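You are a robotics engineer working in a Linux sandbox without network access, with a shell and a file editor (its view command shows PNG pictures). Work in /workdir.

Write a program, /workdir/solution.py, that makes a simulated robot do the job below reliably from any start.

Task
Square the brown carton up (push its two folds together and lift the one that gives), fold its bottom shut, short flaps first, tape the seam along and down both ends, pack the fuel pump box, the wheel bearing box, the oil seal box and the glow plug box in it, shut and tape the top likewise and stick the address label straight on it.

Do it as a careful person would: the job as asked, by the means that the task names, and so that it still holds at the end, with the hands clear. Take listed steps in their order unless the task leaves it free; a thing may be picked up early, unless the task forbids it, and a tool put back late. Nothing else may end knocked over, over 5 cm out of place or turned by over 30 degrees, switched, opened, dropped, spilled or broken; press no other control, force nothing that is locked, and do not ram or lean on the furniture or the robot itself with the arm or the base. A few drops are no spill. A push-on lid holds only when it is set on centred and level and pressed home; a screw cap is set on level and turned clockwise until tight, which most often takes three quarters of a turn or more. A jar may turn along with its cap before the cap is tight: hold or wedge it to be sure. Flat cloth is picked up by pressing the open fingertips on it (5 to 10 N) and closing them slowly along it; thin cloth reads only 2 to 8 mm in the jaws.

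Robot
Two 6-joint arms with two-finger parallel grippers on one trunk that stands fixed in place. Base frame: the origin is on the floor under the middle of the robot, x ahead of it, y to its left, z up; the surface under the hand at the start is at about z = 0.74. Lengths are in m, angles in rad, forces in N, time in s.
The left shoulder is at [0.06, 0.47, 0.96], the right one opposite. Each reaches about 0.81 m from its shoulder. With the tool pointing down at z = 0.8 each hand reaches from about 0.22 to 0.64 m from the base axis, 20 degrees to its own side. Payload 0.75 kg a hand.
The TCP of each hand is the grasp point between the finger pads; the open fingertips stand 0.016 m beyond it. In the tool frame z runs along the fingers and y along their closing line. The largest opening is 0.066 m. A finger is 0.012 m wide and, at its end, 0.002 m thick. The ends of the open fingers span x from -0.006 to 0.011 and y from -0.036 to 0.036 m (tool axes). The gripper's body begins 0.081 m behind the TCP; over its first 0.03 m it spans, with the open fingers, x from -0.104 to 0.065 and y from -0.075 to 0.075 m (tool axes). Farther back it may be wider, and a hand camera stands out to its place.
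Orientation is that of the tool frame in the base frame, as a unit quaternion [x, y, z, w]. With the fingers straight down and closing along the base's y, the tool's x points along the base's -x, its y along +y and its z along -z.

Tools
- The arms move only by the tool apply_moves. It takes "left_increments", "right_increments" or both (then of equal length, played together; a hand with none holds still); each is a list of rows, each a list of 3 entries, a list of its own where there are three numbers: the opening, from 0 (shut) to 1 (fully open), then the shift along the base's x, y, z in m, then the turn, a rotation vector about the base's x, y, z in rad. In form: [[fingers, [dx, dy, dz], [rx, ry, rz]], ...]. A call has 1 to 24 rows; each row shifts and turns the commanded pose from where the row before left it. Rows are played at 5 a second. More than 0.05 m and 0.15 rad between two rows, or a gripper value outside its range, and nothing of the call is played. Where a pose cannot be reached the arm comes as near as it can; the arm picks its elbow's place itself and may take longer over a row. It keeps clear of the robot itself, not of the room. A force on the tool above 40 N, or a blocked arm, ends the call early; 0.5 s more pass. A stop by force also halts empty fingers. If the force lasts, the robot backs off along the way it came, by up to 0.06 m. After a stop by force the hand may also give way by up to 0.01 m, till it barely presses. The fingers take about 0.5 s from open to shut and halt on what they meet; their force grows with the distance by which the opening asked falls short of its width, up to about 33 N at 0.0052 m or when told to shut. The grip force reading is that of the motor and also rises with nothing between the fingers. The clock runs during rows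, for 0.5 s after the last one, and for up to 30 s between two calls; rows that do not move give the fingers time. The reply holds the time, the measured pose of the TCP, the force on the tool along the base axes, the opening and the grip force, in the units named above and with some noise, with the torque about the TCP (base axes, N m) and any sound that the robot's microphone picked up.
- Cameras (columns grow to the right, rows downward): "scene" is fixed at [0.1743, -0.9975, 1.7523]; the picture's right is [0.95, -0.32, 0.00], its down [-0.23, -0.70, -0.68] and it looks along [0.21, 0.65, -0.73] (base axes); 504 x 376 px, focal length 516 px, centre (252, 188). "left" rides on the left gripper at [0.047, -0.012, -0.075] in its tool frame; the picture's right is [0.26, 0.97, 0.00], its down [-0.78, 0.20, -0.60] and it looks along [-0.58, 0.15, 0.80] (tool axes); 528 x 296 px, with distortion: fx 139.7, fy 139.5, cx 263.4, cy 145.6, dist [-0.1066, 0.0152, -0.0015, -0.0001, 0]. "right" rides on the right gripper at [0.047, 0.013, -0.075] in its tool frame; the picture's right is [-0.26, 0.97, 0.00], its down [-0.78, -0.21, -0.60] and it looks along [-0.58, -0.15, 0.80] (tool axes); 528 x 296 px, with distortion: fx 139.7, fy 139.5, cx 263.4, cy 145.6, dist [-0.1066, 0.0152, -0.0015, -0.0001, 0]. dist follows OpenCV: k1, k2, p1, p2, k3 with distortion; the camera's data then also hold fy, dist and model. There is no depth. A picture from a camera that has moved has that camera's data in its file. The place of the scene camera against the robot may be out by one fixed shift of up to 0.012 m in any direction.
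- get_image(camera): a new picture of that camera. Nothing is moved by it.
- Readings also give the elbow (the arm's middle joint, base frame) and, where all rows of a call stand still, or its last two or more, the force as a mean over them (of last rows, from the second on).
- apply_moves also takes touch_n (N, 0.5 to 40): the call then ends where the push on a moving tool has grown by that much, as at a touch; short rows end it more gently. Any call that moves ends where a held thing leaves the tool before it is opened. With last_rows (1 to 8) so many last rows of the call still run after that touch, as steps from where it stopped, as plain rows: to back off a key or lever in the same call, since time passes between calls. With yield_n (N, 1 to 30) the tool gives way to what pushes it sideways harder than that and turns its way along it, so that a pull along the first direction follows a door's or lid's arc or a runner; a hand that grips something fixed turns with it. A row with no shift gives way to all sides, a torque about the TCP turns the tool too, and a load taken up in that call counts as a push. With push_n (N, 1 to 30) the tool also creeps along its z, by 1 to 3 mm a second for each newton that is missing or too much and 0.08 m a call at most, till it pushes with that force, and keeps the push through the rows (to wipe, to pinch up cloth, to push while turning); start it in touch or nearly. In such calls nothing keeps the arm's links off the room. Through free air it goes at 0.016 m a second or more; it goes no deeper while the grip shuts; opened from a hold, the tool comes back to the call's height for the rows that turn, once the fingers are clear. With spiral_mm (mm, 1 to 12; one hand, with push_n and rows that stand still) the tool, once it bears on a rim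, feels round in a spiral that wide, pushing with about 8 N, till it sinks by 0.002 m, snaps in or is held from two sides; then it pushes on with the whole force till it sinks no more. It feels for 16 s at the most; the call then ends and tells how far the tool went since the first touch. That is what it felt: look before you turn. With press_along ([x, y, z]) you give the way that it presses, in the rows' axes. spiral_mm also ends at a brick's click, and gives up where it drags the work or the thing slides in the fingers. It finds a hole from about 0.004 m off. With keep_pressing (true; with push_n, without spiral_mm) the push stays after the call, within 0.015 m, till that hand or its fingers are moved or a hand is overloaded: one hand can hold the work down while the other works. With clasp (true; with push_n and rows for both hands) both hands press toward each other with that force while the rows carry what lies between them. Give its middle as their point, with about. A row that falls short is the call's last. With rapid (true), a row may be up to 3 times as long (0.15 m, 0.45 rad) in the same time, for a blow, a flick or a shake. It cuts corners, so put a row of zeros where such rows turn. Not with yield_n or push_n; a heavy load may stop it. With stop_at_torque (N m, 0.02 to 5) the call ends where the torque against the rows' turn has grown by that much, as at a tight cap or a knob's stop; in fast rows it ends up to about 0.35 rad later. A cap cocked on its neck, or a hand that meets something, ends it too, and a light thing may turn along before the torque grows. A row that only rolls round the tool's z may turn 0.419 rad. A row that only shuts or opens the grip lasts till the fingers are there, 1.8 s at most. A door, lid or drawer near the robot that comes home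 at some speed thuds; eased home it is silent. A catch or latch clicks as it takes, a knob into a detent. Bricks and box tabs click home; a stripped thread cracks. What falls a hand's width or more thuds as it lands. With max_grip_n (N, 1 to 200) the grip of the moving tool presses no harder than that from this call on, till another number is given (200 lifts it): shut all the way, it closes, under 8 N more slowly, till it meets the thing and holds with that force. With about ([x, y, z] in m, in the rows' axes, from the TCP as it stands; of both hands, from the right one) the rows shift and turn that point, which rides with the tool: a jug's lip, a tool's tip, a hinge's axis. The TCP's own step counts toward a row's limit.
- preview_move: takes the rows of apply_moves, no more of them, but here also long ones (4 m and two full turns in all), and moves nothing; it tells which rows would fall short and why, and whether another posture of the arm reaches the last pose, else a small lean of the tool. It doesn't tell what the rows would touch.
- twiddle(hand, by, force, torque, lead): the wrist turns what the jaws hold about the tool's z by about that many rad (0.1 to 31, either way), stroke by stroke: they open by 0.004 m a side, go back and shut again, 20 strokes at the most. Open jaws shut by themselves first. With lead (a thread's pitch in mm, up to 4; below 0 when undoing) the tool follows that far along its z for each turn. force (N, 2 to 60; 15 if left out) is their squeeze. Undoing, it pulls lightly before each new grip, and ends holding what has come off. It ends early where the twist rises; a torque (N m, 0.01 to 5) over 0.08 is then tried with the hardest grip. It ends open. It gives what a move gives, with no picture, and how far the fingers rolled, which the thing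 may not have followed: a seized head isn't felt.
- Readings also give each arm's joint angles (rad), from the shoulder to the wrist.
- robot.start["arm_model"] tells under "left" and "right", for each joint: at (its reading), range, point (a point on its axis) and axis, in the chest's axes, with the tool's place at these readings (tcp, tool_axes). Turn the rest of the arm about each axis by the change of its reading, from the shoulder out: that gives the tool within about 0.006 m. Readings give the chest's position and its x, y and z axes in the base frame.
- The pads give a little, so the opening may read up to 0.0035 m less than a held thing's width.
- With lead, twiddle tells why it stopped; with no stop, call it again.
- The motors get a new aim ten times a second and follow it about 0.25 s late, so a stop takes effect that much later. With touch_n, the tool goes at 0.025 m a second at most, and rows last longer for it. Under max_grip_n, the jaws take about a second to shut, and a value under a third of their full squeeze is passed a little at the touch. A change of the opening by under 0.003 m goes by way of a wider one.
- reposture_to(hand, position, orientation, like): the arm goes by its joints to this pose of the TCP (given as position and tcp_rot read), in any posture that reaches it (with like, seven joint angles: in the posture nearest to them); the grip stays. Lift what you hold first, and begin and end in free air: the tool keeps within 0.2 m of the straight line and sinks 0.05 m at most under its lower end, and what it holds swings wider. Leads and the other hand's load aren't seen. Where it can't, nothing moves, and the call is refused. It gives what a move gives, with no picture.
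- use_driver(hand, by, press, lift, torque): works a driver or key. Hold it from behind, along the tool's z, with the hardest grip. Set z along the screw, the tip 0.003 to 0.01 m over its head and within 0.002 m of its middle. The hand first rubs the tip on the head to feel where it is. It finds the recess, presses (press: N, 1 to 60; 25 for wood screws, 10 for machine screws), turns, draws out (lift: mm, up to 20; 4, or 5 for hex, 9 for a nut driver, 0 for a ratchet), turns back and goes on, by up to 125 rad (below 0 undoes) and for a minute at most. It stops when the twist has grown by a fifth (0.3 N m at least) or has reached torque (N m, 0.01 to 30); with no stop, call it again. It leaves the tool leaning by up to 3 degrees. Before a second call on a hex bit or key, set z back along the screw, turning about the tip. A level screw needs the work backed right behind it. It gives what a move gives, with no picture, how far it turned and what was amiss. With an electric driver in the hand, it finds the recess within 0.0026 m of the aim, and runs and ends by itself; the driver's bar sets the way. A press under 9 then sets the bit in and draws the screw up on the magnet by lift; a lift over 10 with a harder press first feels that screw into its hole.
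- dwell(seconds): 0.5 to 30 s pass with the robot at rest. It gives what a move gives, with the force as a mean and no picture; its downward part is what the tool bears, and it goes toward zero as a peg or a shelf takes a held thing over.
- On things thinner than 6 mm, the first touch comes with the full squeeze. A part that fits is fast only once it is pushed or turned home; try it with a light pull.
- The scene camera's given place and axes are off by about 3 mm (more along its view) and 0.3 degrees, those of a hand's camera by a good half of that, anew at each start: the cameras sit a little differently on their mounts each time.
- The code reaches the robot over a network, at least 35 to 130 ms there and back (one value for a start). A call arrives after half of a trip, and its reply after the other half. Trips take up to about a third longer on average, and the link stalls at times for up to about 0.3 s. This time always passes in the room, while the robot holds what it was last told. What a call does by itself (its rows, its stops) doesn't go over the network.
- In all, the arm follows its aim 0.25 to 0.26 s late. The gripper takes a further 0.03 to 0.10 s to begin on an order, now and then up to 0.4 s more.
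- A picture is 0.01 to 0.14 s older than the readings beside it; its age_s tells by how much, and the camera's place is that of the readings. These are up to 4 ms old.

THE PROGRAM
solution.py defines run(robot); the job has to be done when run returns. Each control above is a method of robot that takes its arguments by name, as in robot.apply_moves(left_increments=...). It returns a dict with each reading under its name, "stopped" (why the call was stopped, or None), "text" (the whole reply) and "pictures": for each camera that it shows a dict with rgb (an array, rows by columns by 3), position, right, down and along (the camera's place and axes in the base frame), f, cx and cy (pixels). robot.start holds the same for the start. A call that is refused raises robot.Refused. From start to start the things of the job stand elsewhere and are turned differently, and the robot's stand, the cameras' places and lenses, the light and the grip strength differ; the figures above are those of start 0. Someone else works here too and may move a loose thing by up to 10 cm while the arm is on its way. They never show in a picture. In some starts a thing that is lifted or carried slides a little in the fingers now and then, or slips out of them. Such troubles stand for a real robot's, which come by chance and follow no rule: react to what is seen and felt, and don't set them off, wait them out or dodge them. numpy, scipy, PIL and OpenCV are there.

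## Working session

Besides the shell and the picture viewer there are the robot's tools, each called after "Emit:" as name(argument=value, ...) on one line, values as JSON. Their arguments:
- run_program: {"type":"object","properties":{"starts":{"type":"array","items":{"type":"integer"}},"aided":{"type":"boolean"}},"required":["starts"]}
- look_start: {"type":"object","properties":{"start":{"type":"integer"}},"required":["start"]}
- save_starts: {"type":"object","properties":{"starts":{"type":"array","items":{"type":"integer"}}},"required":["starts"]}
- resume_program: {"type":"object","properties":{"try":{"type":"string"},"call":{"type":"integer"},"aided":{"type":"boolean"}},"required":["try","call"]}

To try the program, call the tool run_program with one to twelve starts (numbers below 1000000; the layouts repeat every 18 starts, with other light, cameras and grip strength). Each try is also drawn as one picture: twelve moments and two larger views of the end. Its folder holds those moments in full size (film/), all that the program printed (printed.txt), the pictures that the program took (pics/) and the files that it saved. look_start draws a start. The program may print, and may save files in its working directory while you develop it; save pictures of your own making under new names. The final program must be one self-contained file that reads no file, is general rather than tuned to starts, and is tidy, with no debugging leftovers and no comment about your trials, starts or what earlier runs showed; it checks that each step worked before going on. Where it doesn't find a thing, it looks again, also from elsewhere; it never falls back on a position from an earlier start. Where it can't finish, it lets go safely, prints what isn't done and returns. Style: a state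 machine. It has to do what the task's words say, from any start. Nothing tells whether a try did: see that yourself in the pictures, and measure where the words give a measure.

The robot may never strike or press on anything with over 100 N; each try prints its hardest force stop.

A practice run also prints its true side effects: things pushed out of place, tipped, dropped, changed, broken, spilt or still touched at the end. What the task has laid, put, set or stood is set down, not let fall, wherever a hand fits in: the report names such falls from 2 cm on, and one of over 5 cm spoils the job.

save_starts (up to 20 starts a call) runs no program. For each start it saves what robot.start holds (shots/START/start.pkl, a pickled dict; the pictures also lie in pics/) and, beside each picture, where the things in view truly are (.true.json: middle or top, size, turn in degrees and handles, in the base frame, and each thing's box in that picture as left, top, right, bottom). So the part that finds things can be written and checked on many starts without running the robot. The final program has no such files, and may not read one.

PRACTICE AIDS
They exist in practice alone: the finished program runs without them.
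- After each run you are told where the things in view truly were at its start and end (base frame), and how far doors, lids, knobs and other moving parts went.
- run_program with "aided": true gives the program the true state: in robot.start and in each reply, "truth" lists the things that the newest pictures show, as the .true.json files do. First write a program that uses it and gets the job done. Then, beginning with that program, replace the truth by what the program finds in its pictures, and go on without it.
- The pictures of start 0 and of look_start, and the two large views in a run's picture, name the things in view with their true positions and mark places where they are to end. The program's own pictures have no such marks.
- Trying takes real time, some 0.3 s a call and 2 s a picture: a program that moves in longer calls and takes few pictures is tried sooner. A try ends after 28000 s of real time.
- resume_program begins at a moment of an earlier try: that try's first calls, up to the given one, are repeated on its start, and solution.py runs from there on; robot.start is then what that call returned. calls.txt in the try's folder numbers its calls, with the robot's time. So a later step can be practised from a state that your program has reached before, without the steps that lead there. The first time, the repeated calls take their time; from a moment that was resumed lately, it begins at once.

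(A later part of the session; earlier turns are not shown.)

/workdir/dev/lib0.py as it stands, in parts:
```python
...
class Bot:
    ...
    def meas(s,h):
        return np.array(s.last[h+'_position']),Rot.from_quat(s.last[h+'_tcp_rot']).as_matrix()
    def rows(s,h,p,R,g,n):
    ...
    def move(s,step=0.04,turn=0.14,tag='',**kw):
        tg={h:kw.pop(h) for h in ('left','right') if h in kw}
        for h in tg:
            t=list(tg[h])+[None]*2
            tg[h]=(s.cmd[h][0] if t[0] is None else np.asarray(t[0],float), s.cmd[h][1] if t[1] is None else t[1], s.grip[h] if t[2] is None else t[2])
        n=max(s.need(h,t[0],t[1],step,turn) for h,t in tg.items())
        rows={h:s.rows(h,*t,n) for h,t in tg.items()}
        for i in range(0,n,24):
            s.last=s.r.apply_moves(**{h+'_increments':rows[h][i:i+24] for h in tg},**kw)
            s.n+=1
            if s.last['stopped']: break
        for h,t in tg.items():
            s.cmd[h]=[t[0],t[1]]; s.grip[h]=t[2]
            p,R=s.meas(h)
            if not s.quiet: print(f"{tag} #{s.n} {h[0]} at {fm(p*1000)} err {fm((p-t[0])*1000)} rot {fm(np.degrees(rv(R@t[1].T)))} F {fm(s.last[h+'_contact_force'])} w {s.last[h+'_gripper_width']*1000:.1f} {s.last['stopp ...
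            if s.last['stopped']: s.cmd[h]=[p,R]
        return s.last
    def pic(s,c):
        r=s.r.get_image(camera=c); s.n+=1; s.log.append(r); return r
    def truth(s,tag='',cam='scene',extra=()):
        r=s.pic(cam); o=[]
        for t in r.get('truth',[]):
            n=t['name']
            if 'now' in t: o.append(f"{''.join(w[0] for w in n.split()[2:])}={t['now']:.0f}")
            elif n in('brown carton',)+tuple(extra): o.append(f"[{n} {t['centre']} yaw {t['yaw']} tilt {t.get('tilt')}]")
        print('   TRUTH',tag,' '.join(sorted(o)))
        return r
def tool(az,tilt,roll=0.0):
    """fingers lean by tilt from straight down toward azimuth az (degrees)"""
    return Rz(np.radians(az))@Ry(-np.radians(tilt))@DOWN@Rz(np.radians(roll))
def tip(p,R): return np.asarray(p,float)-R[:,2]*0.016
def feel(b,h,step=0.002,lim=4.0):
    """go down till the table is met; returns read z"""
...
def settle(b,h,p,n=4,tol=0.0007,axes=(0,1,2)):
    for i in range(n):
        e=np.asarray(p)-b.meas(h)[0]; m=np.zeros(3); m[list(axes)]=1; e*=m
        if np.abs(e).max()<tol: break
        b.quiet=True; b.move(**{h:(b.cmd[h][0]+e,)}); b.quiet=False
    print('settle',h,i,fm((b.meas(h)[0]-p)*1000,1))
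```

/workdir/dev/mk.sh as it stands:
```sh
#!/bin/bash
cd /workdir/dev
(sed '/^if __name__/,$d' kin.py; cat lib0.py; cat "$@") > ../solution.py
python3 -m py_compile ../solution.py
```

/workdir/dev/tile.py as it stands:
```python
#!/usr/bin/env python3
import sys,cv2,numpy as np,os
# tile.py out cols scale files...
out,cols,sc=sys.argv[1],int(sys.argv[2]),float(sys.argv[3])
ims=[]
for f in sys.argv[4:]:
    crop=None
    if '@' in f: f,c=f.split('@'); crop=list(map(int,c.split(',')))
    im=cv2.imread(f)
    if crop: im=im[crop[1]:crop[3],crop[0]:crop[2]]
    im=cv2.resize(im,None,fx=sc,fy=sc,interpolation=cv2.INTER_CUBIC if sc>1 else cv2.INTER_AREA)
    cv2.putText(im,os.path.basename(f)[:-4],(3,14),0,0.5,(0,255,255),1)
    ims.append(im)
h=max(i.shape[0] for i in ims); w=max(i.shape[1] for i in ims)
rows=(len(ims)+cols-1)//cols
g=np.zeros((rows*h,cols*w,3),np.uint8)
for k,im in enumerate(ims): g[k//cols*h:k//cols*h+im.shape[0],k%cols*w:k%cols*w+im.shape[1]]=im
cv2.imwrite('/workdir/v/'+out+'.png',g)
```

Emit:
run_program(starts=[1], aided=true)

```text
start 1: the program ran to its end; ended at 43 s after 57 calls; force stops 0; side effects: none; picture: runs/006_start1/film.png
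truly, at the start (base frame, m): brown carton middle [0.425, -0.127, 0.742], turned -90.0 degrees; fuel pump box middle [0.378, 0.225, 0.76], turned -78.0 degrees; brown carton inside top [0.38, -0.127, 0.818], turned -90.0 degrees; wheel bearing box middle [0.574, 0.017, 0.752], turned 171.0 degrees; oil seal box middle [0.428, 0.103, 0.756], turned -112.0 degrees; glow plug box middle [0.301, 0.192, 0.754], turned -104.0 degrees; address label middle [0.56, 0.133, 0.815], turned -90.0 degrees; brown carton back wall middle [0.425, -0.277, 0.751], turned to 178.0 degrees (shut 90.0, open 0.0); brown carton back top flap middle [0.514, -0.277, 0.751], turned to 0.0 degrees (shut 90.0, open 0.0); brown carton back bottom flap middle [0.336, -0.277, 0.751], turned to 0.0 degrees (shut 90.0, open 0.0); brown carton front top flap middle [0.514, -0.127, 0.742], turned to 0.0 degrees (shut 90.0, open 0.0); brown carton left wall middle [0.425, -0.092, 0.748], turned to 2.0 degrees (shut 90.0, open 0.0); brown carton left top flap middle [0.51, -0.092, 0.748], turned to 0.0 degrees (shut 90.0, open 0.0); brown carton front bottom flap middle [0.336, -0.127, 0.742], turned to 0.0 degrees (shut 90.0, open 0.0); brown carton left bottom flap middle [0.34, -0.092, 0.748], turned to 0.0 degrees (shut 90.0, open 0.0); red tape gun middle [0.464, -0.543, 0.769], turned 10.0 degrees
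truly, at the end (base frame, m): brown carton middle [0.427, -0.122, 0.742], turned -90.0 degrees; fuel pump box middle [0.378, 0.225, 0.76], turned -78.0 degrees; brown carton inside top [0.383, -0.122, 0.818], turned -90.0 degrees; wheel bearing box middle [0.574, 0.017, 0.752], turned 171.0 degrees; oil seal box middle [0.428, 0.103, 0.756], turned -112.0 degrees; glow plug box middle [0.301, 0.192, 0.754], turned -104.0 degrees; address label middle [0.56, 0.133, 0.815], turned -90.0 degrees; brown carton left wall middle [0.427, -0.087, 0.748], turned to 2.0 degrees (shut 90.0, open 0.0); brown carton right wall middle [0.428, -0.307, 0.744], turned to 2.0 degrees (shut 90.0, open 0.0); brown carton left bottom flap middle [0.342, -0.087, 0.748], turned to 0.0 degrees (shut 90.0, open 0.0); brown carton right bottom flap middle [0.343, -0.308, 0.744], turned to -0.0 degrees (shut 90.0, open 0.0); brown carton left top flap middle [0.512, -0.087, 0.748], turned to 0.0 degrees (shut 90.0, open 0.0); brown carton back wall middle [0.428, -0.272, 0.751], turned to 178.0 degrees (shut 90.0, open 0.0); brown carton front bottom flap middle [0.338, -0.123, 0.742], turned to 0.0 degrees (shut 90.0, open 0.0); red tape gun middle [0.464, -0.543, 0.769], turned 10.0 degrees; brown carton back bottom flap middle [0.339, -0.272, 0.751], turned to 0.0 degrees (shut 90.0, open 0.0)
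truly, parts that move: brown carton back wall turns from 90 (shut) to 0 (open) degrees: 178 at the start, 178 to 178 on the way, 178 at the end; brown carton back top flap turns from 90 (shut) to 0 (open) degrees: 0 at the start, 0 to 0 on the way, 0 at the end; brown carton back bottom flap turns from 90 (shut) to 0 (open) degrees: 0 at the start, 0 to 0 on the way, 0 at the end; brown carton front top flap turns from 90 (shut) to 0 (open) degrees: 0 at the start, 0 to 0 on the way, 0 at the end; brown carton left wall turns from 90 (shut) to 0 (open) degrees: 2 at the start, 2 to 2 on the way, 2 at the end; brown carton left top flap turns from 90 (shut) to 0 (open) degrees: 0 at the start, 0 to 0 on the way, 0 at the end; brown carton front bottom flap turns from 90 (shut) to 0 (open) degrees: 0 at the start, 0 to 0 on the way, 0 at the end; brown carton left bottom flap turns from 90 (shut) to 0 (open) degrees: 0 at the start, 0 to 0 on the way, 0 at the end
 (431,-390,764) err (-3,-24,-1) rot (-0,0,-2) F (0,-11,1) w 0.0 
   TRUTH 0.035 [brown carton [0.425, -0.123, 0.742] yaw -89.0 tilt 0] bbf=0 btf=0 bw=178 fbf=0 lbf=0 ltf=0 lw=2 rbf=-0 rw=2
 #29 l at (426,2,761) err (12,22,-3) rot (2,1,1) F (-5,16,9) w 0.0 
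 #29 r at (435,-389,764) err (1,-37,-2) rot (-1,0,-4) F (-3,-17,2) w 0.0 
   TRUTH 0.05 [brown carton [0.427, -0.121, 0.742] yaw -88.0 tilt 0] bbf=0 btf=0 bw=178 fbf=0 lbf=0 ltf=0 lw=2 rbf=-0 rw=2
 #31 l at (425,1,762) err (4,5,-2) rot (2,1,0) F (3,1,7) w 0.0 
 #31 r at (427,-398,766) err (-7,4,1) rot (1,1,-1) F (0,0,-1) w 0.0 
settle right 2 (-0.7,-0.7,-0.3)
 #35 l at (425,1,762) err (7,11,-2) rot (2,1,1) F (-2,5,5) w 0.0 
 #35 r at (425,-391,764) err (-4,-5,1) rot (0,0,-1) F (3,-2,-1) w 0.0 
   TRUTH 0.02 [brown carton [0.425, -0.123, 0.742] yaw -89.0 tilt 0] bbf=0 btf=0 bw=178 fbf=0 lbf=0 ltf=0 lw=2 rbf=-0 rw=2
 #37 l at (425,1,762) err (9,16,-2) rot (2,1,1) F (-2,9,7) w 0.0 
 #37 r at (428,-390,763) err (-1,-20,0) rot (-0,0,-2) F (1,-9,0) w 0.0 
   TRUTH 0.035 [brown carton [0.426, -0.123, 0.742] yaw -89.0 tilt 0] bbf=0 btf=0 bw=178 fbf=0 lbf=0 ltf=0 lw=2 rbf=-0 rw=2
 #39 l at (426,1,761) err (12,21,-3) rot (2,1,1) F (-5,16,10) w 0.0 
 #39 r at (431,-389,763) err (2,-34,0) rot (-1,-0,-3) F (-2,-16,5) w 0.0 
   TRUTH 0.05 [brown carton [0.428, -0.122, 0.742] yaw -89.0 tilt 0] bbf=0 btf=0 bw=178 fbf=0 lbf=0 ltf=0 lw=2 rbf=-0 rw=2
 #41 l at (424,-0,761) err (2,4,-3) rot (2,1,0) F (2,0,5) w 0.0 
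 #41 r at (423,-402,765) err (-6,3,3) rot (1,1,-1) F (-0,0,-1) w 0.0 
settle right 5 (0.5,-0.5,-1.0)
 #49 l at (423,-0,761) err (5,10,-3) rot (2,1,0) F (0,2,5) w 0.0 
 #49 r at (426,-391,758) err (-2,-8,2) rot (0,-0,-1) F (1,-4,-1) w 0.0 
   TRUTH 0.02 [brown carton [0.426, -0.124, 0.742] yaw -89.0 tilt 0] bbf=0 btf=0 bw=178 fbf=0 lbf=0 ltf=0 lw=2 rbf=-0 rw=2
 #51 l at (425,-0,761) err (9,15,-3) rot (2,1,1) F (-4,9,7) w 0.0 
 #51 r at (428,-390,757) err (-0,-21,1) rot (-0,-0,-2) F (0,-11,2) w 0.0 
   TRUTH 0.035 [brown carton [0.427, -0.123, 0.742] yaw -89.0 tilt 0] bbf=0 btf=0 bw=178 fbf=0 lbf=0 ltf=0 lw=2 rbf=-0 rw=2
 #53 l at (425,2,761) err (12,21,-3) rot (2,2,1) F (-5,16,9) w 0.0 
 #53 r at (431,-389,757) err (3,-36,1) rot (-1,-0,-4) F (-1,-18,5) w 0.0 
   TRUTH 0.05 [brown carton [0.428, -0.122, 0.742] yaw -89.0 tilt 0] bbf=0 btf=0 bw=178 fbf=0 lbf=0 ltf=0 lw=2 rbf=-0 rw=2
 #55 l at (426,2,762) err (5,6,-2) rot (2,1,1) F (5,-1,4) w 0.0 
 #55 r at (423,-401,759) err (-5,3,3) rot (1,0,-1) F (-0,-0,-1) w 0.0
```

```bash
cd /workdir; head -c 1500 runs/006_start1/printed.txt; P=runs/006_start1/pics; dev/tile.py a 2 1.5 $(ls $P/*right.png | sed -n 2p) $(ls $P/*left.png | sed -n 2p) $(ls $P/*right.png | tail -1) $(ls $P/*left.png | tail -1)
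```

```text
 #1 l at (418,9,838) err (-7,2,-5) rot (2,2,-1) F (-4,2,1) w 0.0 
 #1 r at (424,-411,852) err (-2,3,8) rot (0,-1,-0) F (-0,-0,0) w 0.0 
 #2 l at (420,7,773) err (-6,-0,-0) rot (2,1,-1) F (1,-1,1) w 0.0 
 #2 r at (423,-411,774) err (-2,4,9) rot (0,-0,-0) F (1,0,1) w 0.0 
feel left [0.4194 0.0072 0.7614] [-3.9, 6.9, 9.1]
feel right [ 0.4206 -0.4109  0.7559] [-5.3, -1.3, 13.5]
 #12 l at (420,7,761) err (-5,0,0) rot (1,1,-1) F (-2,2,7) w 0.0 
settle left 5 (0.9,1.1,-0.6)
settle right 4 (0.6,-0.1,0.2)
 #25 l at (425,-0,762) err (7,11,-2) rot (2,1,1) F (-0,4,6) w 0.0 
 #25 r at (428,-391,764) err (-6,-10,-1) rot (0,1,-1) F (-0,-5,-0) w 0.0 
   TRUTH 0.02 [brown carton [0.424, -0.124, 0.742] yaw -89.0 tilt 0] bbf=0 btf=0 bw=178 fbf=0 lbf=0 ltf=0 lw=2 rbf=-0 rw=2
 #27 l at (425,1,761) err (9,16,-3) rot (2,1,1) F (-3,10,6) w 0.0 
 #27 r at (431,-390,764) err (-3,-24,-1) rot (-0,0,-2) F (0,-11,1) w 0.0 
   TRUTH 0.035 [brown carton [0.425, -0.123, 0.742] yaw -89.0 tilt 0] bbf=0 btf=0 bw=178 fbf=0 lbf=0 ltf=0 lw=2 rbf=-0 rw=2
 #29 l at (426,2,761) err (12,22,-3) rot (2,1,1) F (-5,16,9) w 0.0 
 #29 r at (435,-389,764) err (1,-37,-2) rot (-1,0,-4) F (-3,-17,2) w 0.0 
   TRUTH 0.05 [brown carton [0.427, -0.121, 0.742] yaw -88.0 tilt 0] bbf=0 btf=0 bw=178 fbf=0 lbf=0 ltf=0 lw=2 rbf=-0 rw=2
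 #31 l at (425,1,762) err (4,5,-2) rot (2,1,0) F (3,1,7) w 0.0 
 #31 r at (427,-398,766) err (-7,4,1) rot (1,1,-1) F (0,0,-1) w 0.0 
settle right 2 (-0.7,-0.7,-0.3)
 #35 l at (425,1,762) err (7,11,-2) rot
```

View /workdir/v/a.png

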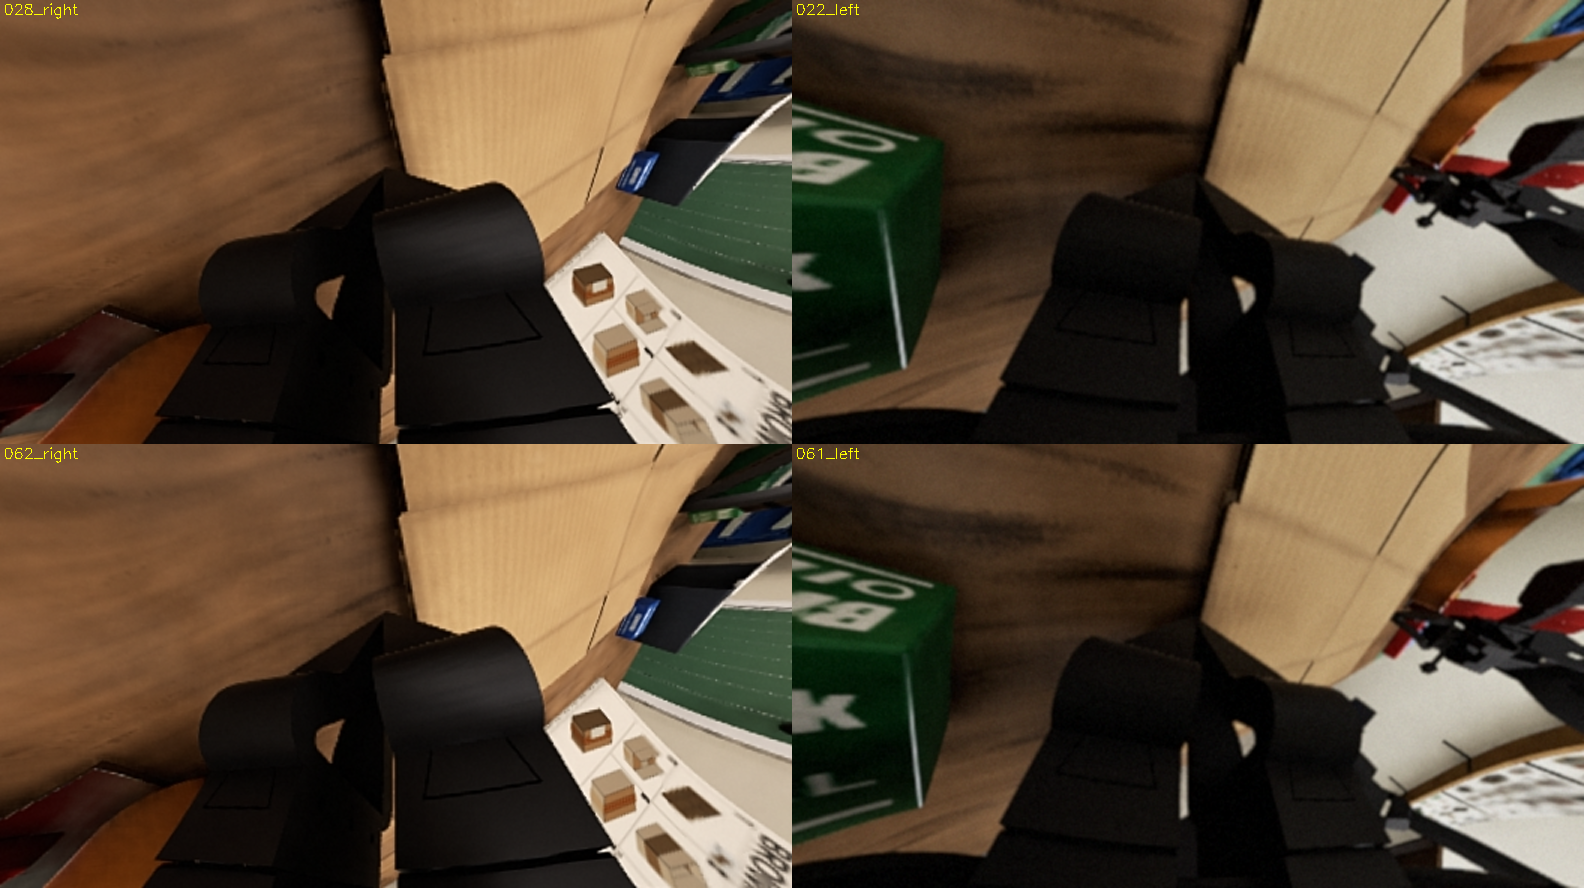

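```bash
cd /workdir/dev && cat > cam.py <<'EOF'
import numpy as np, cv2, json
class Cam:
    def __init__(s,d):
        s.p=np.array(d['position'],float); s.R=np.column_stack([d['right'],d['down'],d['along']]).astype(float)
        s.K=np.array([[d['f'],0,d['cx']],[0,d.get('fy',d['f']),d['cy']],[0,0,1.]]); s.dist=np.array(d.get('dist',[0]*5),float)
    def proj(s,P):
        P=np.asarray(P,float); c=(P.reshape(-1,3)-s.p)@s.R
        z=np.maximum(c[:,2],1e-4); x=c[:,0]/z; y=c[:,1]/z; r2=x*x+y*y; k1,k2,p1,p2,k3=s.dist
        g=1+k1*r2+k2*r2*r2
        u=x*g+2*p1*x*y+p2*(r2+2*x*x); v=y*g+p1*(r2+2*y*y)+2*p2*x*y
        o=np.stack([u*s.K[0,0]+s.K[0,2],v*s.K[1,1]+s.K[1,2]],1); o[c[:,2]<1e-3]=-1e4
        return o.reshape(P.shape[:-1]+(2,))
    def ray(s,uv):
        n=cv2.undistortPointsIter(np.asarray(uv,float).reshape(-1,1,2),s.K,s.dist,None,None,(3,50,1e-8)).reshape(-1,2)
        d=np.c_[n,np.ones(len(n))]@s.R.T; return d/np.linalg.norm(d,axis=1)[:,None]
    def onz(s,uv,z):
        d=s.ray(uv); return s.p+d*((z-s.p[2])/d[:,2])[:,None]
def load(f): return cv2.imread(f),Cam(json.load(open(f[:-4]+'.json')))
def topview(im,cam,z,x0,x1,y0,y1,res,grid=0.1):
    xs=np.arange(x1,x0,-res); ys=np.arange(y1,y0,-res)
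    X,Y=np.meshgrid(xs,ys,indexing='ij'); uv=cam.proj(np.dstack([X,Y,np.full_like(X,z)])).astype(np.float32)
    o=cv2.remap(im,uv[...,0],uv[...,1],cv2.INTER_CUBIC)
    if grid:
        for x in np.arange(np.ceil(x0/grid)*grid,x1,grid):
            r=int(round((x1-x)/res)); o[r:r+1,::3]=(255,255,0); cv2.putText(o,f'{x:.2f}',(2,r-2),0,0.4,(0,255,255),1)
        for y in np.arange(np.ceil(y0/grid)*grid,y1,grid):
            c=int(round((y1-y)/res)); o[::3,c:c+1]=(255,255,0); cv2.putText(o,f'{y:.2f}',(c+2,12),0,0.4,(0,255,255),1)
    return o
EOF
python3 - <<'EOF'
from cam import *
o=[]
for i in (4,12,14,16,3,10):
    im,c=load(f'../shots/{i}/pics/000_scene.png'); o.append(topview(im,c,0.74,0.1,0.95,-0.85,0.45,0.00175))
cv2.imwrite('../v/a.png',np.vstack([np.hstack(o[k:k+2]) for k in (0,2,4)]))
im,c=load('../shots/0/pics/000_scene.png')
print(c.onz([[101,43],[184,376]],0.833))
im,c=load('../shots/14/pics/000_scene.png')
print(c.onz([[70,374],[440,158]],0.833))
EOF
```

```text
[[ 0.17734724  0.5879672   0.833     ]
 [ 0.17952726 -0.58984674  0.833     ]]
[[ 0.18305287  0.34829626  0.833     ]
 [ 0.19924848 -0.4369415   0.833     ]]
```

View /workdir/v/a.png

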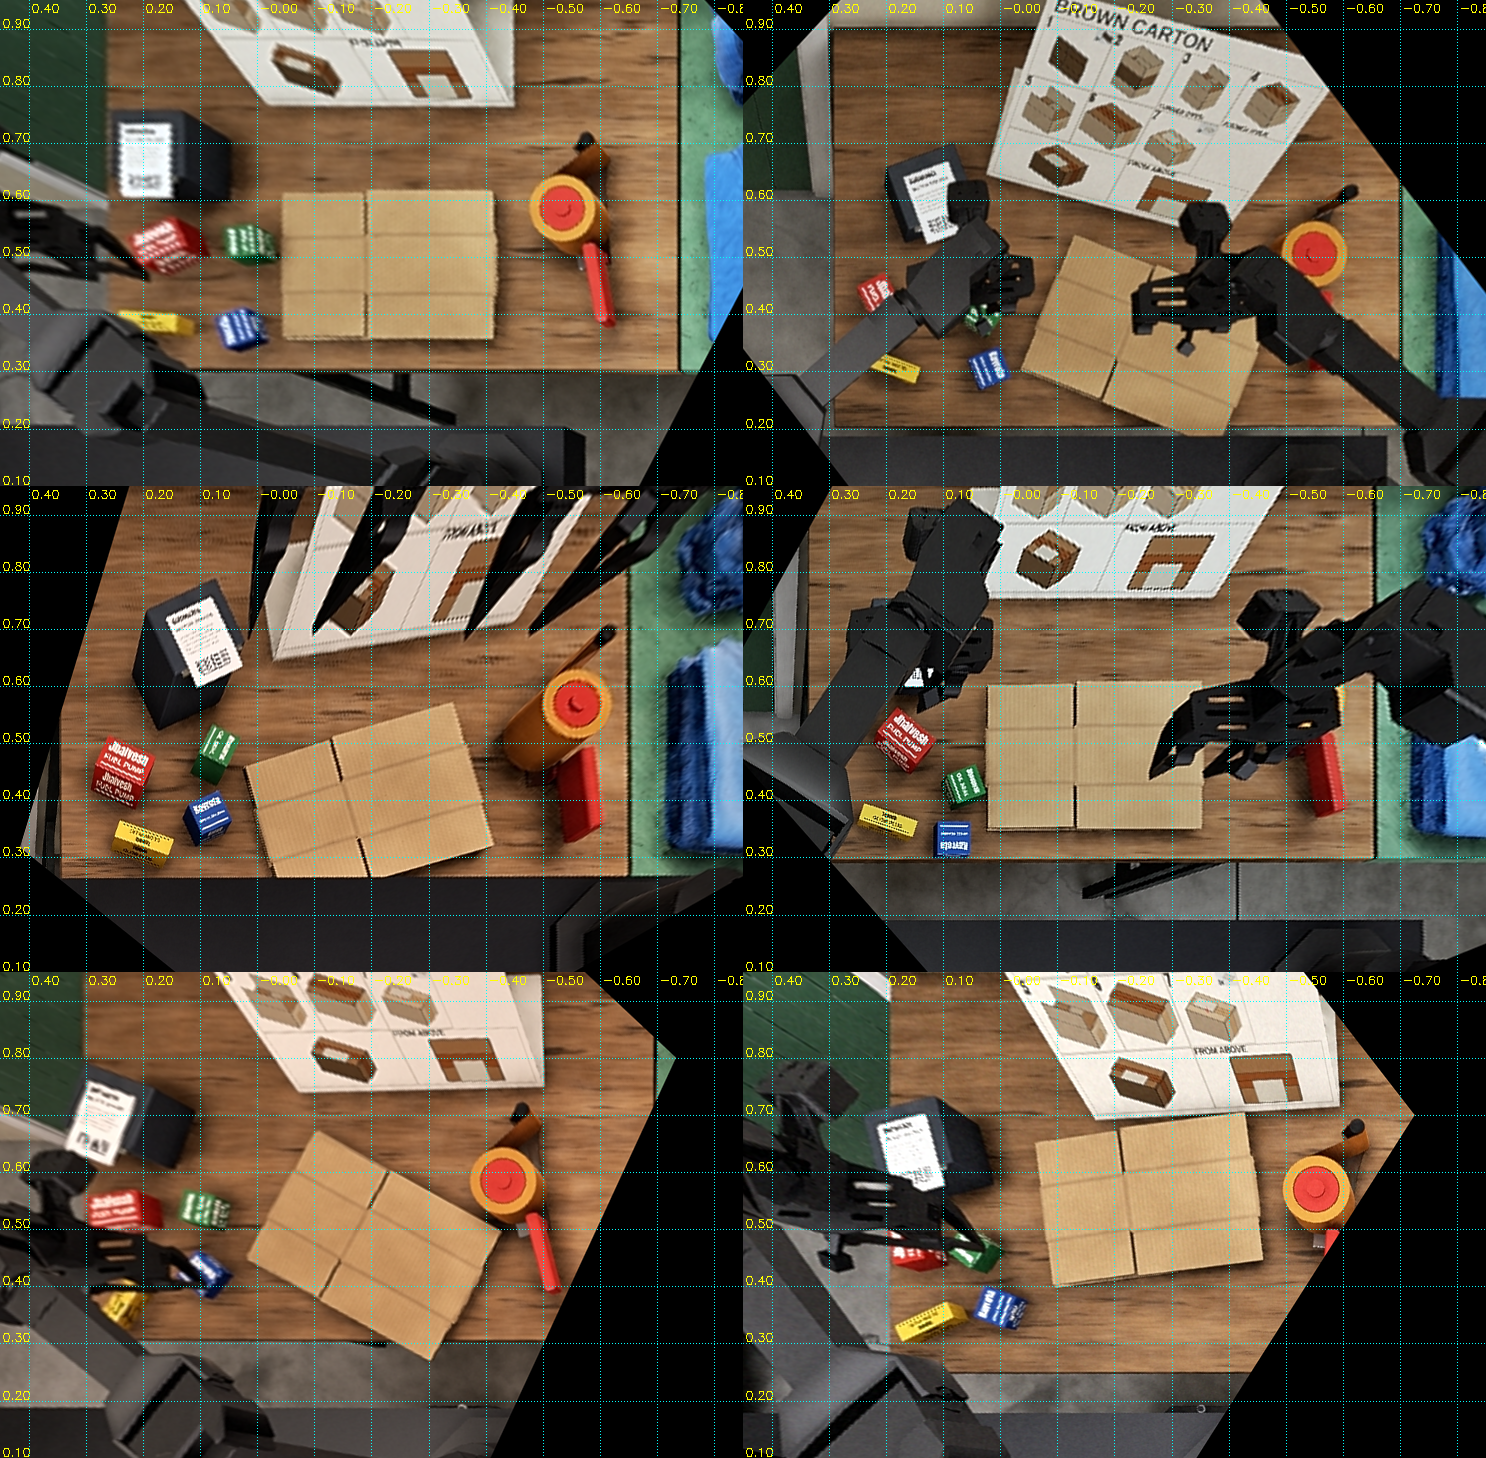

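```bash
cd /workdir/dev && cat >> lib0.py <<'EOF'
import builtins
_LOG=open('log.txt','w')
def print(*a,**k):
    builtins.print(*a,file=_LOG,flush=True,**k)
EOF
cat > last.sh <<'EOF'
#!/bin/bash
# prints the newest run folder
ls -d /workdir/runs/* | tail -1
EOF
chmod +x last.sh
cat > e2.py <<'EOF'
def run(robot):
    b=Bot(robot)
    x=0.425; yA=-0.017; yB=yA-0.22; yC=yB-0.15; xe=x-0.1255; xh=x-0.0505
    RL=tool(-70,35,0); RR=tool(0,20,0)
    y=-0.30
    b.move(left=(tip([x,yA-0.04,0.83],RL),RL,0.0),right=(tip([xe-0.03,y,0.83],RR),RR,0.0))
    b.move(left=(tip([x,yA-0.04,0.77],RL),),right=(tip([xe-0.03,y,0.755],RR),))
    zl=feel(b,'left'); zr=feel(b,'right')
    pr=tip([xe-0.02,y,0],RR); pr[2]=zr+0.002
    settle(b,'right',pr,n=6)
    b.pic('right')
    b.move(right=(b.cmd['right'][0]+[0.022,0,0],),step=0.005)
    b.truth('push'); b.pic('right')
    for a in (10,20,35,50):
        r=0.066; a=np.radians(a)
        b.move(right=(tip([xh-r*np.cos(a),y,0.75+r*np.sin(a)],RR),),step=0.01)
        b.truth('arc')
    b.pic('right')
    b.move(right=(tip([xe-0.02,y,0.80],RR),),step=0.01); b.truth('released')
    b.move(right=(tip([xe-0.02,y,0.76],RR),),step=0.02)
    b.move(right=(tip([xh-0.04,y,0.76],RR),),step=0.01)
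    b.move(right=(tip([xh-0.005,y,0.80],RR),),step=0.01); b.truth('up'); b.pic('right')
    b.move(right=(tip([xh+0.02,y,0.80],RR),),step=0.01); b.truth('up'); b.pic('right')
    b.move(right=(tip([xe-0.02,y,0.80],RR),),step=0.01); b.truth('released')
    robot.dwell(seconds=10); b.truth('later'); b.pic('right')
EOF
./mk.sh e2.py
```

```text
(no output)
```

Emit:
run_program(starts=[1], aided=true)

```text
start 1: the program ran to its end; ended at 56 s after 61 calls; force stops 0; side effects: sp carton left is still touched; picture: runs/007_start1/film.png
truly, at the start (base frame, m): brown carton middle [0.425, -0.127, 0.742], turned -90.0 degrees; fuel pump box middle [0.378, 0.225, 0.76], turned -78.0 degrees; brown carton inside top [0.38, -0.127, 0.818], turned -90.0 degrees; wheel bearing box middle [0.574, 0.017, 0.752], turned 171.0 degrees; oil seal box middle [0.428, 0.103, 0.756], turned -112.0 degrees; glow plug box middle [0.301, 0.192, 0.754], turned -104.0 degrees; address label middle [0.56, 0.133, 0.815], turned -90.0 degrees; brown carton back wall middle [0.425, -0.277, 0.751], turned to 178.0 degrees (shut 90.0, open 0.0); brown carton back top flap middle [0.514, -0.277, 0.751], turned to 0.0 degrees (shut 90.0, open 0.0); brown carton back bottom flap middle [0.336, -0.277, 0.751], turned to 0.0 degrees (shut 90.0, open 0.0); brown carton front top flap middle [0.514, -0.127, 0.742], turned to 0.0 degrees (shut 90.0, open 0.0); brown carton left wall middle [0.425, -0.092, 0.748], turned to 2.0 degrees (shut 90.0, open 0.0); brown carton left top flap middle [0.51, -0.092, 0.748], turned to 0.0 degrees (shut 90.0, open 0.0); brown carton front bottom flap middle [0.336, -0.127, 0.742], turned to 0.0 degrees (shut 90.0, open 0.0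); brown carton left bottom flap middle [0.34, -0.092, 0.748], turned to 0.0 degrees (shut 90.0, open 0.0); red tape gun middle [0.464, -0.543, 0.769], turned 10.0 degrees
truly, at the end (base frame, m): brown carton middle [0.428, -0.13, 0.742], turned -90.0 degrees; fuel pump box middle [0.378, 0.225, 0.76], turned -78.0 degrees; brown carton inside top [0.383, -0.13, 0.818], turned -90.0 degrees; wheel bearing box middle [0.574, 0.017, 0.752], turned 171.0 degrees; oil seal box middle [0.428, 0.103, 0.756], turned -112.0 degrees; glow plug box middle [0.301, 0.192, 0.754], turned -104.0 degrees; address label middle [0.56, 0.133, 0.815], turned -90.0 degrees; brown carton left wall middle [0.428, -0.095, 0.748], turned to 2.0 degrees (shut 90.0, open 0.0); brown carton left bottom flap middle [0.343, -0.095, 0.748], turned to 0.0 degrees (shut 90.0, open 0.0); brown carton front bottom flap middle [0.339, -0.13, 0.742], turned to 0.0 degrees (shut 90.0, open 0.0); brown carton left top flap middle [0.513, -0.096, 0.748], turned to 0.0 degrees (shut 90.0, open 0.0); brown carton front top flap middle [0.516, -0.131, 0.742], turned to 0.0 degrees (shut 90.0, open 0.0); brown carton back bottom flap middle [0.338, -0.28, 0.751], turned to 0.0 degrees (shut 90.0, open 0.0); brown carton back wall middle [0.427, -0.28, 0.751], turned to 178.0 degrees (shut 90.0, open 0.0); brown carton back top flap middle [0.515, -0.281, 0.751], turned to 0.0 degrees (shut 90.0, open 0.0); label feeder middle [0.586, 0.133, 0.777], turned -90.0 degrees
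truly, parts that move: brown carton back wall turns from 90 (shut) to 0 (open) degrees: 178 at the start, 178 to 178 on the way, 178 at the end; brown carton back top flap turns from 90 (shut) to 0 (open) degrees: 0 at the start, 0 to 0 on the way, 0 at the end; brown carton back bottom flap turns from 90 (shut) to 0 (open) degrees: 0 at the start, 0 to 0 on the way, 0 at the end; brown carton front top flap turns from 90 (shut) to 0 (open) degrees: 0 at the start, 0 to 0 on the way, 0 at the end; brown carton left wall turns from 90 (shut) to 0 (open) degrees: 2 at the start, 2 to 2 on the way, 2 at the end; brown carton left top flap turns from 90 (shut) to 0 (open) degrees: 0 at the start, 0 to 0 on the way, 0 at the end; brown carton front bottom flap turns from 90 (shut) to 0 (open) degrees: 0 at the start, 0 to 0 on the way, 0 at the end; brown carton left bottom flap turns from 90 (shut) to 0 (open) degrees: 0 at the start, 0 to 0 on the way, 0 at the end
```

```bash
cd /workdir; R=$(dev/last.sh); cat $R/log.txt; P=$R/pics; dev/tile.py a 3 1 $(ls $P/*right.png | tail -6)
```

```text
 #1 l at (413,-46,837) err (-8,2,-6) rot (1,2,-1) F (-3,3,1) w 0.0 
 #1 r at (267,-302,852) err (3,-2,7) rot (-0,-0,-0) F (1,1,-2) w 0.0 
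 #2 l at (416,-49,782) err (-5,-1,-1) rot (-0,1,-1) F (1,-1,1) w 0.0 
 #2 r at (268,-299,784) err (3,1,14) rot (1,-1,-0) F (1,0,1) w 0.0 
feel left [ 0.4172 -0.05    0.7713] [-4.3, 3.8, 10.8]
feel right [ 0.2661 -0.2997  0.7813] [-0.3, 0.3, 0.7]
settle right 5 (-0.2,-0.7,-1.0)
 #35 r at (296,-300,786) err (-4,0,89) rot (0,-1,0) F (-1,-1,0) w 0.0 
   TRUTH push [brown carton [0.427, -0.13, 0.742] yaw -90.0 tilt 0] bbf=0 btf=0 bw=178 fbf=0 ftf=0 lbf=0 ltf=0 lw=2 rbf=-0
 #38 r at (299,-301,860) err (-5,-1,84) rot (-0,0,0) F (0,0,-2) w 0.0 
   TRUTH arc [brown carton [0.427, -0.13, 0.742] yaw -90.0 tilt 0] bbf=0 btf=0 bw=178 fbf=0 ftf=0 lbf=0 ltf=0 lw=2 rbf=-0
 #40 r at (302,-301,871) err (-5,-1,83) rot (-0,0,0) F (-0,0,-2) w 0.0 
   TRUTH arc [brown carton [0.427, -0.13, 0.742] yaw -90.0 tilt 0] bbf=0 btf=0 bw=178 fbf=0 ftf=0 lbf=0 ltf=0 lw=2 rbf=-0
 #42 r at (310,-301,886) err (-5,-1,83) rot (-0,0,0) F (-1,0,-2) w 0.0 
   TRUTH arc [brown carton [0.427, -0.13, 0.742] yaw -90.0 tilt 0] bbf=0 btf=0 bw=178 fbf=0 ftf=0 lbf=0 ltf=0 lw=2 rbf=-0
 #44 r at (322,-300,898) err (-4,0,83) rot (-0,0,0) F (-1,0,-2) w 0.0 
   TRUTH arc [brown carton [0.427, -0.13, 0.742] yaw -90.0 tilt 0] bbf=0 btf=0 bw=178 fbf=0 ftf=0 lbf=0 ltf=0 lw=2 rbf=-0
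 #47 r at (276,-299,902) err (2,1,87) rot (0,-0,-0) F (3,1,-0) w 0.0 
   TRUTH released [brown carton [0.427, -0.13, 0.742] yaw -90.0 tilt 0] bbf=0 btf=0 bw=178 fbf=0 ftf=0 lbf=0 ltf=0 lw=2
 #49 r at (275,-300,867) err (1,0,92) rot (1,-1,-0) F (0,-0,2) w 0.0 
 #50 r at (324,-300,862) err (-5,-1,87) rot (-0,-0,0) F (-2,-1,1) w 0.0 
 #51 r at (359,-300,896) err (-5,-0,81) rot (-0,0,0) F (-0,1,-2) w 0.0 
   TRUTH up [brown carton [0.427, -0.13, 0.742] yaw -90.0 tilt 0] bbf=0 btf=0 bw=178 fbf=0 ftf=0 lbf=0 ltf=0 lw=2
 #54 r at (384,-300,901) err (-5,0,86) rot (0,-0,0) F (-2,-1,0) w 0.0 
   TRUTH up [brown carton [0.427, -0.13, 0.742] yaw -90.0 tilt 0] bbf=0 btf=0 bw=178 fbf=0 ftf=0 lbf=0 ltf=0 lw=2
 #57 r at (275,-300,903) err (1,-0,88) rot (0,-0,-0) F (2,1,0) w 0.0 
   TRUTH released [brown carton [0.427, -0.13, 0.742] yaw -90.0 tilt 0] bbf=0 btf=0 bw=178 fbf=0 ftf=0 lbf=0 ltf=0 lw=2
   TRUTH later [brown carton [0.428, -0.13, 0.742] yaw -90.0 tilt 0] bbf=0 btf=0 bw=178 fbf=0 ftf=0 lbf=0 ltf=0 lw=2
```

View /workdir/v/a.png

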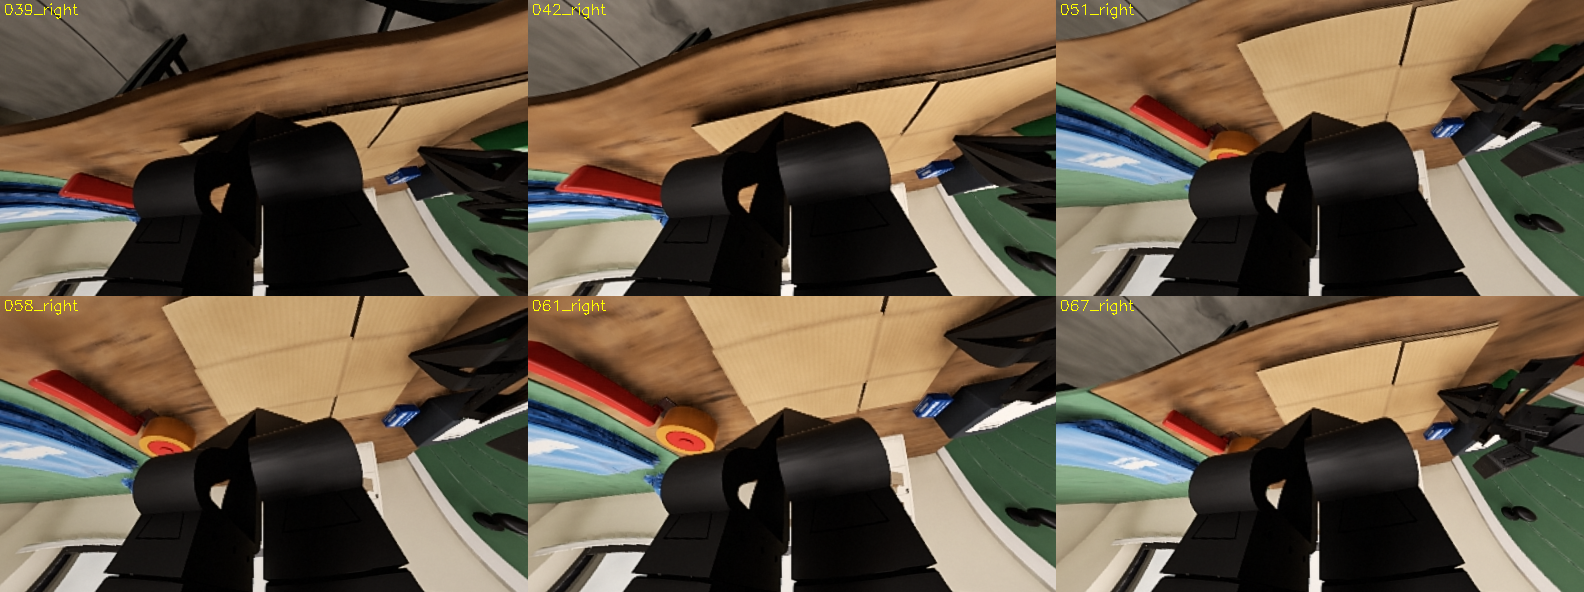

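```bash
cd /workdir/dev && python3 - <<'EOF'
s=open('lib0.py').read()
s=s.replace("            s.n+=1\n","            s.n+=1; s.notes()\n")
s=s.replace("    def pic(s,c):",'''    def notes(s):
        import re
        for l in s.last['text'].split('\\n'):
            if not re.match(r"(time_s|left_|right_|chest |(left|right) joints allow)",l): print('      NOTE',l[:300])
    def pic(s,c):''')
open('lib0.py','w').write(s)
EOF
cat > e2.py <<'EOF'
def run(robot):
    b=Bot(robot)
    RR=tool(0,20,0)
    b.move(right=(tip([0.27,-0.3,0.83],RR),RR,0.0))
    r=robot.preview_move(right_increments=[[0,[0,0,-0.01],[0,0,0]]]*10)
    print(r)
    b.move(right=(tip([0.27,-0.3,0.745],RR),RR,0.0),step=0.02)
    print(b.last['text'])
    r=robot.preview_move(right_increments=[[0,[0,0,0.2],[0,0,0]],[0,[0.1,0.7,0.0],[0,0,0]],[0,[0.,-0.7,0.0],[0,0,0]]])
    print(r)
    r=robot.preview_move(right_increments=[[0,[0,0,0.2],[0,0,0]]])
    print(r)
EOF
./mk.sh e2.py
```

```text
(no output)
```

Emit:
run_program(starts=[0])

```text
start 0: the program ran to its end; ended at 4 s after 5 calls; force stops 0; side effects: none; picture: runs/008_start0/film.png
truly, at the start (base frame, m): fuel pump box middle [0.496, 0.192, 0.76], turned 41.0 degrees; brown carton inside top [0.406, -0.223, 0.818], turned -90.0 degrees; wheel bearing box middle [0.351, 0.012, 0.752], turned -42.0 degrees; oil seal box middle [0.542, -0.032, 0.756], turned -81.0 degrees; glow plug box middle [0.384, 0.192, 0.754], turned -143.0 degrees; address label middle [0.61, 0.083, 0.815], turned -90.0 degrees; brown carton left bottom flap middle [0.366, -0.188, 0.748], turned to 0.0 degrees (shut 90.0, open 0.0); brown carton front bottom flap middle [0.362, -0.223, 0.742], turned to 0.0 degrees (shut 90.0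, open 0.0); brown carton left wall middle [0.451, -0.188, 0.748], turned to 2.0 degrees (shut 90.0, open 0.0); brown carton back bottom flap middle [0.362, -0.373, 0.751], turned to 0.0 degrees (shut 90.0, open 0.0); brown carton back wall middle [0.451, -0.373, 0.751], turned to 178.0 degrees (shut 90.0, open 0.0); brown carton left top flap middle [0.536, -0.188, 0.748], turned to 0.0 degrees (shut 90.0, open 0.0); brown carton front top flap middle [0.54, -0.223, 0.742], turned to 0.0 degrees (shut 90.0, open 0.0); brown carton right bottom flap middle [0.366, -0.408, 0.744], turned to -0.0 degrees (shut 90.0, open 0.0); brown carton right wall middle [0.451, -0.408, 0.744], turned to 2.0 degrees (shut 90.0, open 0.0); brown carton back top flap middle [0.54, -0.373, 0.751], turned to 0.0 degrees (shut 90.0, open 0.0)
truly, at the end (base frame, m): fuel pump box middle [0.496, 0.192, 0.76], turned 41.0 degrees; brown carton inside top [0.406, -0.223, 0.818], turned -90.0 degrees; wheel bearing box middle [0.351, 0.012, 0.752], turned -42.0 degrees; oil seal box middle [0.542, -0.032, 0.756], turned -81.0 degrees; glow plug box middle [0.384, 0.192, 0.754], turned -143.0 degrees; address label middle [0.61, 0.083, 0.815], turned -90.0 degrees; brown carton front bottom flap middle [0.362, -0.223, 0.742], turned to 0.0 degrees (shut 90.0, open 0.0); brown carton back bottom flap middle [0.362, -0.373, 0.751], turned to 0.0 degrees (shut 90.0, open 0.0); brown carton left bottom flap middle [0.366, -0.188, 0.748], turned to 0.0 degrees (shut 90.0, open 0.0); brown carton right bottom flap middle [0.366, -0.408, 0.744], turned to -0.0 degrees (shut 90.0, open 0.0); brown carton back wall middle [0.451, -0.373, 0.751], turned to 178.0 degrees (shut 90.0, open 0.0); brown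 carton left wall middle [0.451, -0.188, 0.748], turned to 2.0 degrees (shut 90.0, open 0.0); brown carton right wall middle [0.451, -0.408, 0.744], turned to 2.0 degrees (shut 90.0, open 0.0); brown carton front top flap middle [0.54, -0.223, 0.742], turned to 0.0 degrees (shut 90.0, open 0.0); brown carton back top flap middle [0.54, -0.373, 0.751], turned to 0.0 degrees (shut 90.0, open 0.0); brown carton left top flap middle [0.536, -0.188, 0.748], turned to 0.0 degrees (shut 90.0, open 0.0)
truly, parts that move: brown carton left bottom flap turns from 90 (shut) to 0 (open) degrees: 0 at the start, 0 to 0 on the way, 0 at the end; brown carton front bottom flap turns from 90 (shut) to 0 (open) degrees: 0 at the start, 0 to 0 on the way, 0 at the end; brown carton left wall turns from 90 (shut) to 0 (open) degrees: 2 at the start, 2 to 2 on the way, 2 at the end; brown carton back bottom flap turns from 90 (shut) to 0 (open) degrees: 0 at the start, 0 to 0 on the way, 0 at the end; brown carton back wall turns from 90 (shut) to 0 (open) degrees: 178 at the start, 178 to 178 on the way, 178 at the end; brown carton left top flap turns from 90 (shut) to 0 (open) degrees: 0 at the start, 0 to 0 on the way, 0 at the end; brown carton front top flap turns from 90 (shut) to 0 (open) degrees: 0 at the start, 0 to 0 on the way, 0 at the end; brown carton right bottom flap turns from 90 (shut) to 0 (open) degrees: -0 at the start, -0 to -0 on the way, -0 at the end
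```

```bash
cd /workdir; R=$(dev/last.sh); cat $R/log.txt | grep -v '^left_\|^chest'
```

```text
 #1 r at (264,-301,853) err (-1,-1,8) rot (1,-1,-0) F (1,1,1) w 0.0 
{'stopped': None, 'text': "right hand would fall short: row 8, 9, 10 (row 8: the arm would meet the robot's body; short by 0.01 m and 0.0 rad; no clear posture reaches the last pose from here; it does with the tool turned by [-0.175, 0.192, -0.07] rad about the base axes)", 'right hand would fall short': "row 8, 9, 10 (row 8: the arm would meet the robot's body; short by 0.01 m and 0.0 rad; no clear posture reaches the last pose from here; it does with the tool turned by [-0.175, 0.192, -0.07] rad about the base axes)", 'pictures': {}}
      NOTE right hand out of reach, approached as far as the arm can: row 5 (row 5: the arm would meet the robot's body; short by 0.016 m and 0.0 rad)
 #2 r at (264,-300,784) err (-0,-0,24) rot (1,-1,0) F (0,-0,1) w 0.0 
time_s: 3.7
right_position: [0.2645, -0.3001, 0.7839]
right_tcp_rot: [0.001, 0.983, 0.006, 0.181]
right_contact_force: [0.5, -0.3, 0.6]
right_torque: [-0.04, 0.04, -0.01]
right_gripper_width: 0.0
right_finger_force: 26.1
right_joint angles: [0.899, 0.143, 0.0, 2.615, -1.1, 0.309, 1.946]
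right_elbow: [0.1231, -0.391, 1.2491]
right hand out of reach, approached as far as the arm can: row 5 (row 5: the arm would meet the robot's body; short by 0.016 m and 0.0 rad)
right joints allow a turn about the tool's z of: [0.698, 0.0]
{'stopped': None, 'text': 'right hand would fall short: row 2, 3 (row 2: the arm would meet the other arm; short by 0.448 m and 0.0 rad; another posture of the arm reaches the last pose)', 'right hand would fall short': 'row 2, 3 (row 2: the arm would meet the other arm; short by 0.448 m and 0.0 rad; another posture of the arm reaches the last pose)', 'pictures': {}}
{'stopped': None, 'text': 'every row is in reach', 'every row is in reach': '', 'pictures': {}}
```

```bash
cd /workdir/dev && python3 - <<'EOF'
s=open('lib0.py').read()
s=s.replace("            if s.last['stopped']: s.cmd[h]=[p,R]","            if s.last['stopped'] or any(k.startswith(h+' hand out of reach') for k in s.last): s.cmd[h]=[p,R]")
open('lib0.py','w').write(s)
EOF
cat > e2.py <<'EOF'
def run(robot):
    b=Bot(robot)
    x=0.475; yA=0.033; yB=yA-0.22; yC=yB-0.15; xe=x-0.1255; xh=x-0.0505
    RL=tool(-60,30,0); RR=tool(0,20,0)
    y=-0.24
    b.move(left=(tip([x,yA-0.04,0.85],RL),RL,0.0),right=(tip([xe-0.02,y,0.83],RR),RR,0.0))
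    b.move(left=(tip([x,yA-0.04,0.77],RL),),right=(tip([xe-0.02,y,0.75],RR),))
    zl=feel(b,'left'); zr=feel(b,'right')
    pr=tip([xe-0.02,y,0],RR); pr[2]=zr+0.002
    settle(b,'right',pr,n=6)
    b.pic('right')
    b.move(right=(b.cmd['right'][0]+[0.022,0,0],),step=0.005)
    b.truth('push'); b.pic('right')
    for a in (10,20,35,50):
        r=0.064; a=np.radians(a)
        b.move(right=(tip([xh-r*np.cos(a),y,0.75+r*np.sin(a)],RR),),step=0.01)
        b.truth('arc')
    b.pic('right')
    b.move(right=(tip([xe-0.02,y,0.80],RR),),step=0.01); b.truth('released')
    b.move(right=(tip([xe-0.02,y,0.76],RR),),step=0.02)
    b.move(right=(tip([xh-0.05,y,0.76],RR),),step=0.01)
    b.move(right=(tip([xh-0.01,y,0.80],RR),),step=0.01); b.truth('up'); b.pic('right')
    b.move(right=(tip([xh+0.01,y,0.80],RR),),step=0.01); b.truth('up'); b.pic('right')
    b.move(right=(tip([xe-0.02,y,0.80],RR),),step=0.01); b.truth('released')
    robot.dwell(seconds=10); b.truth('later'); b.pic('right')
EOF
./mk.sh e2.py
```

```text
(no output)
```

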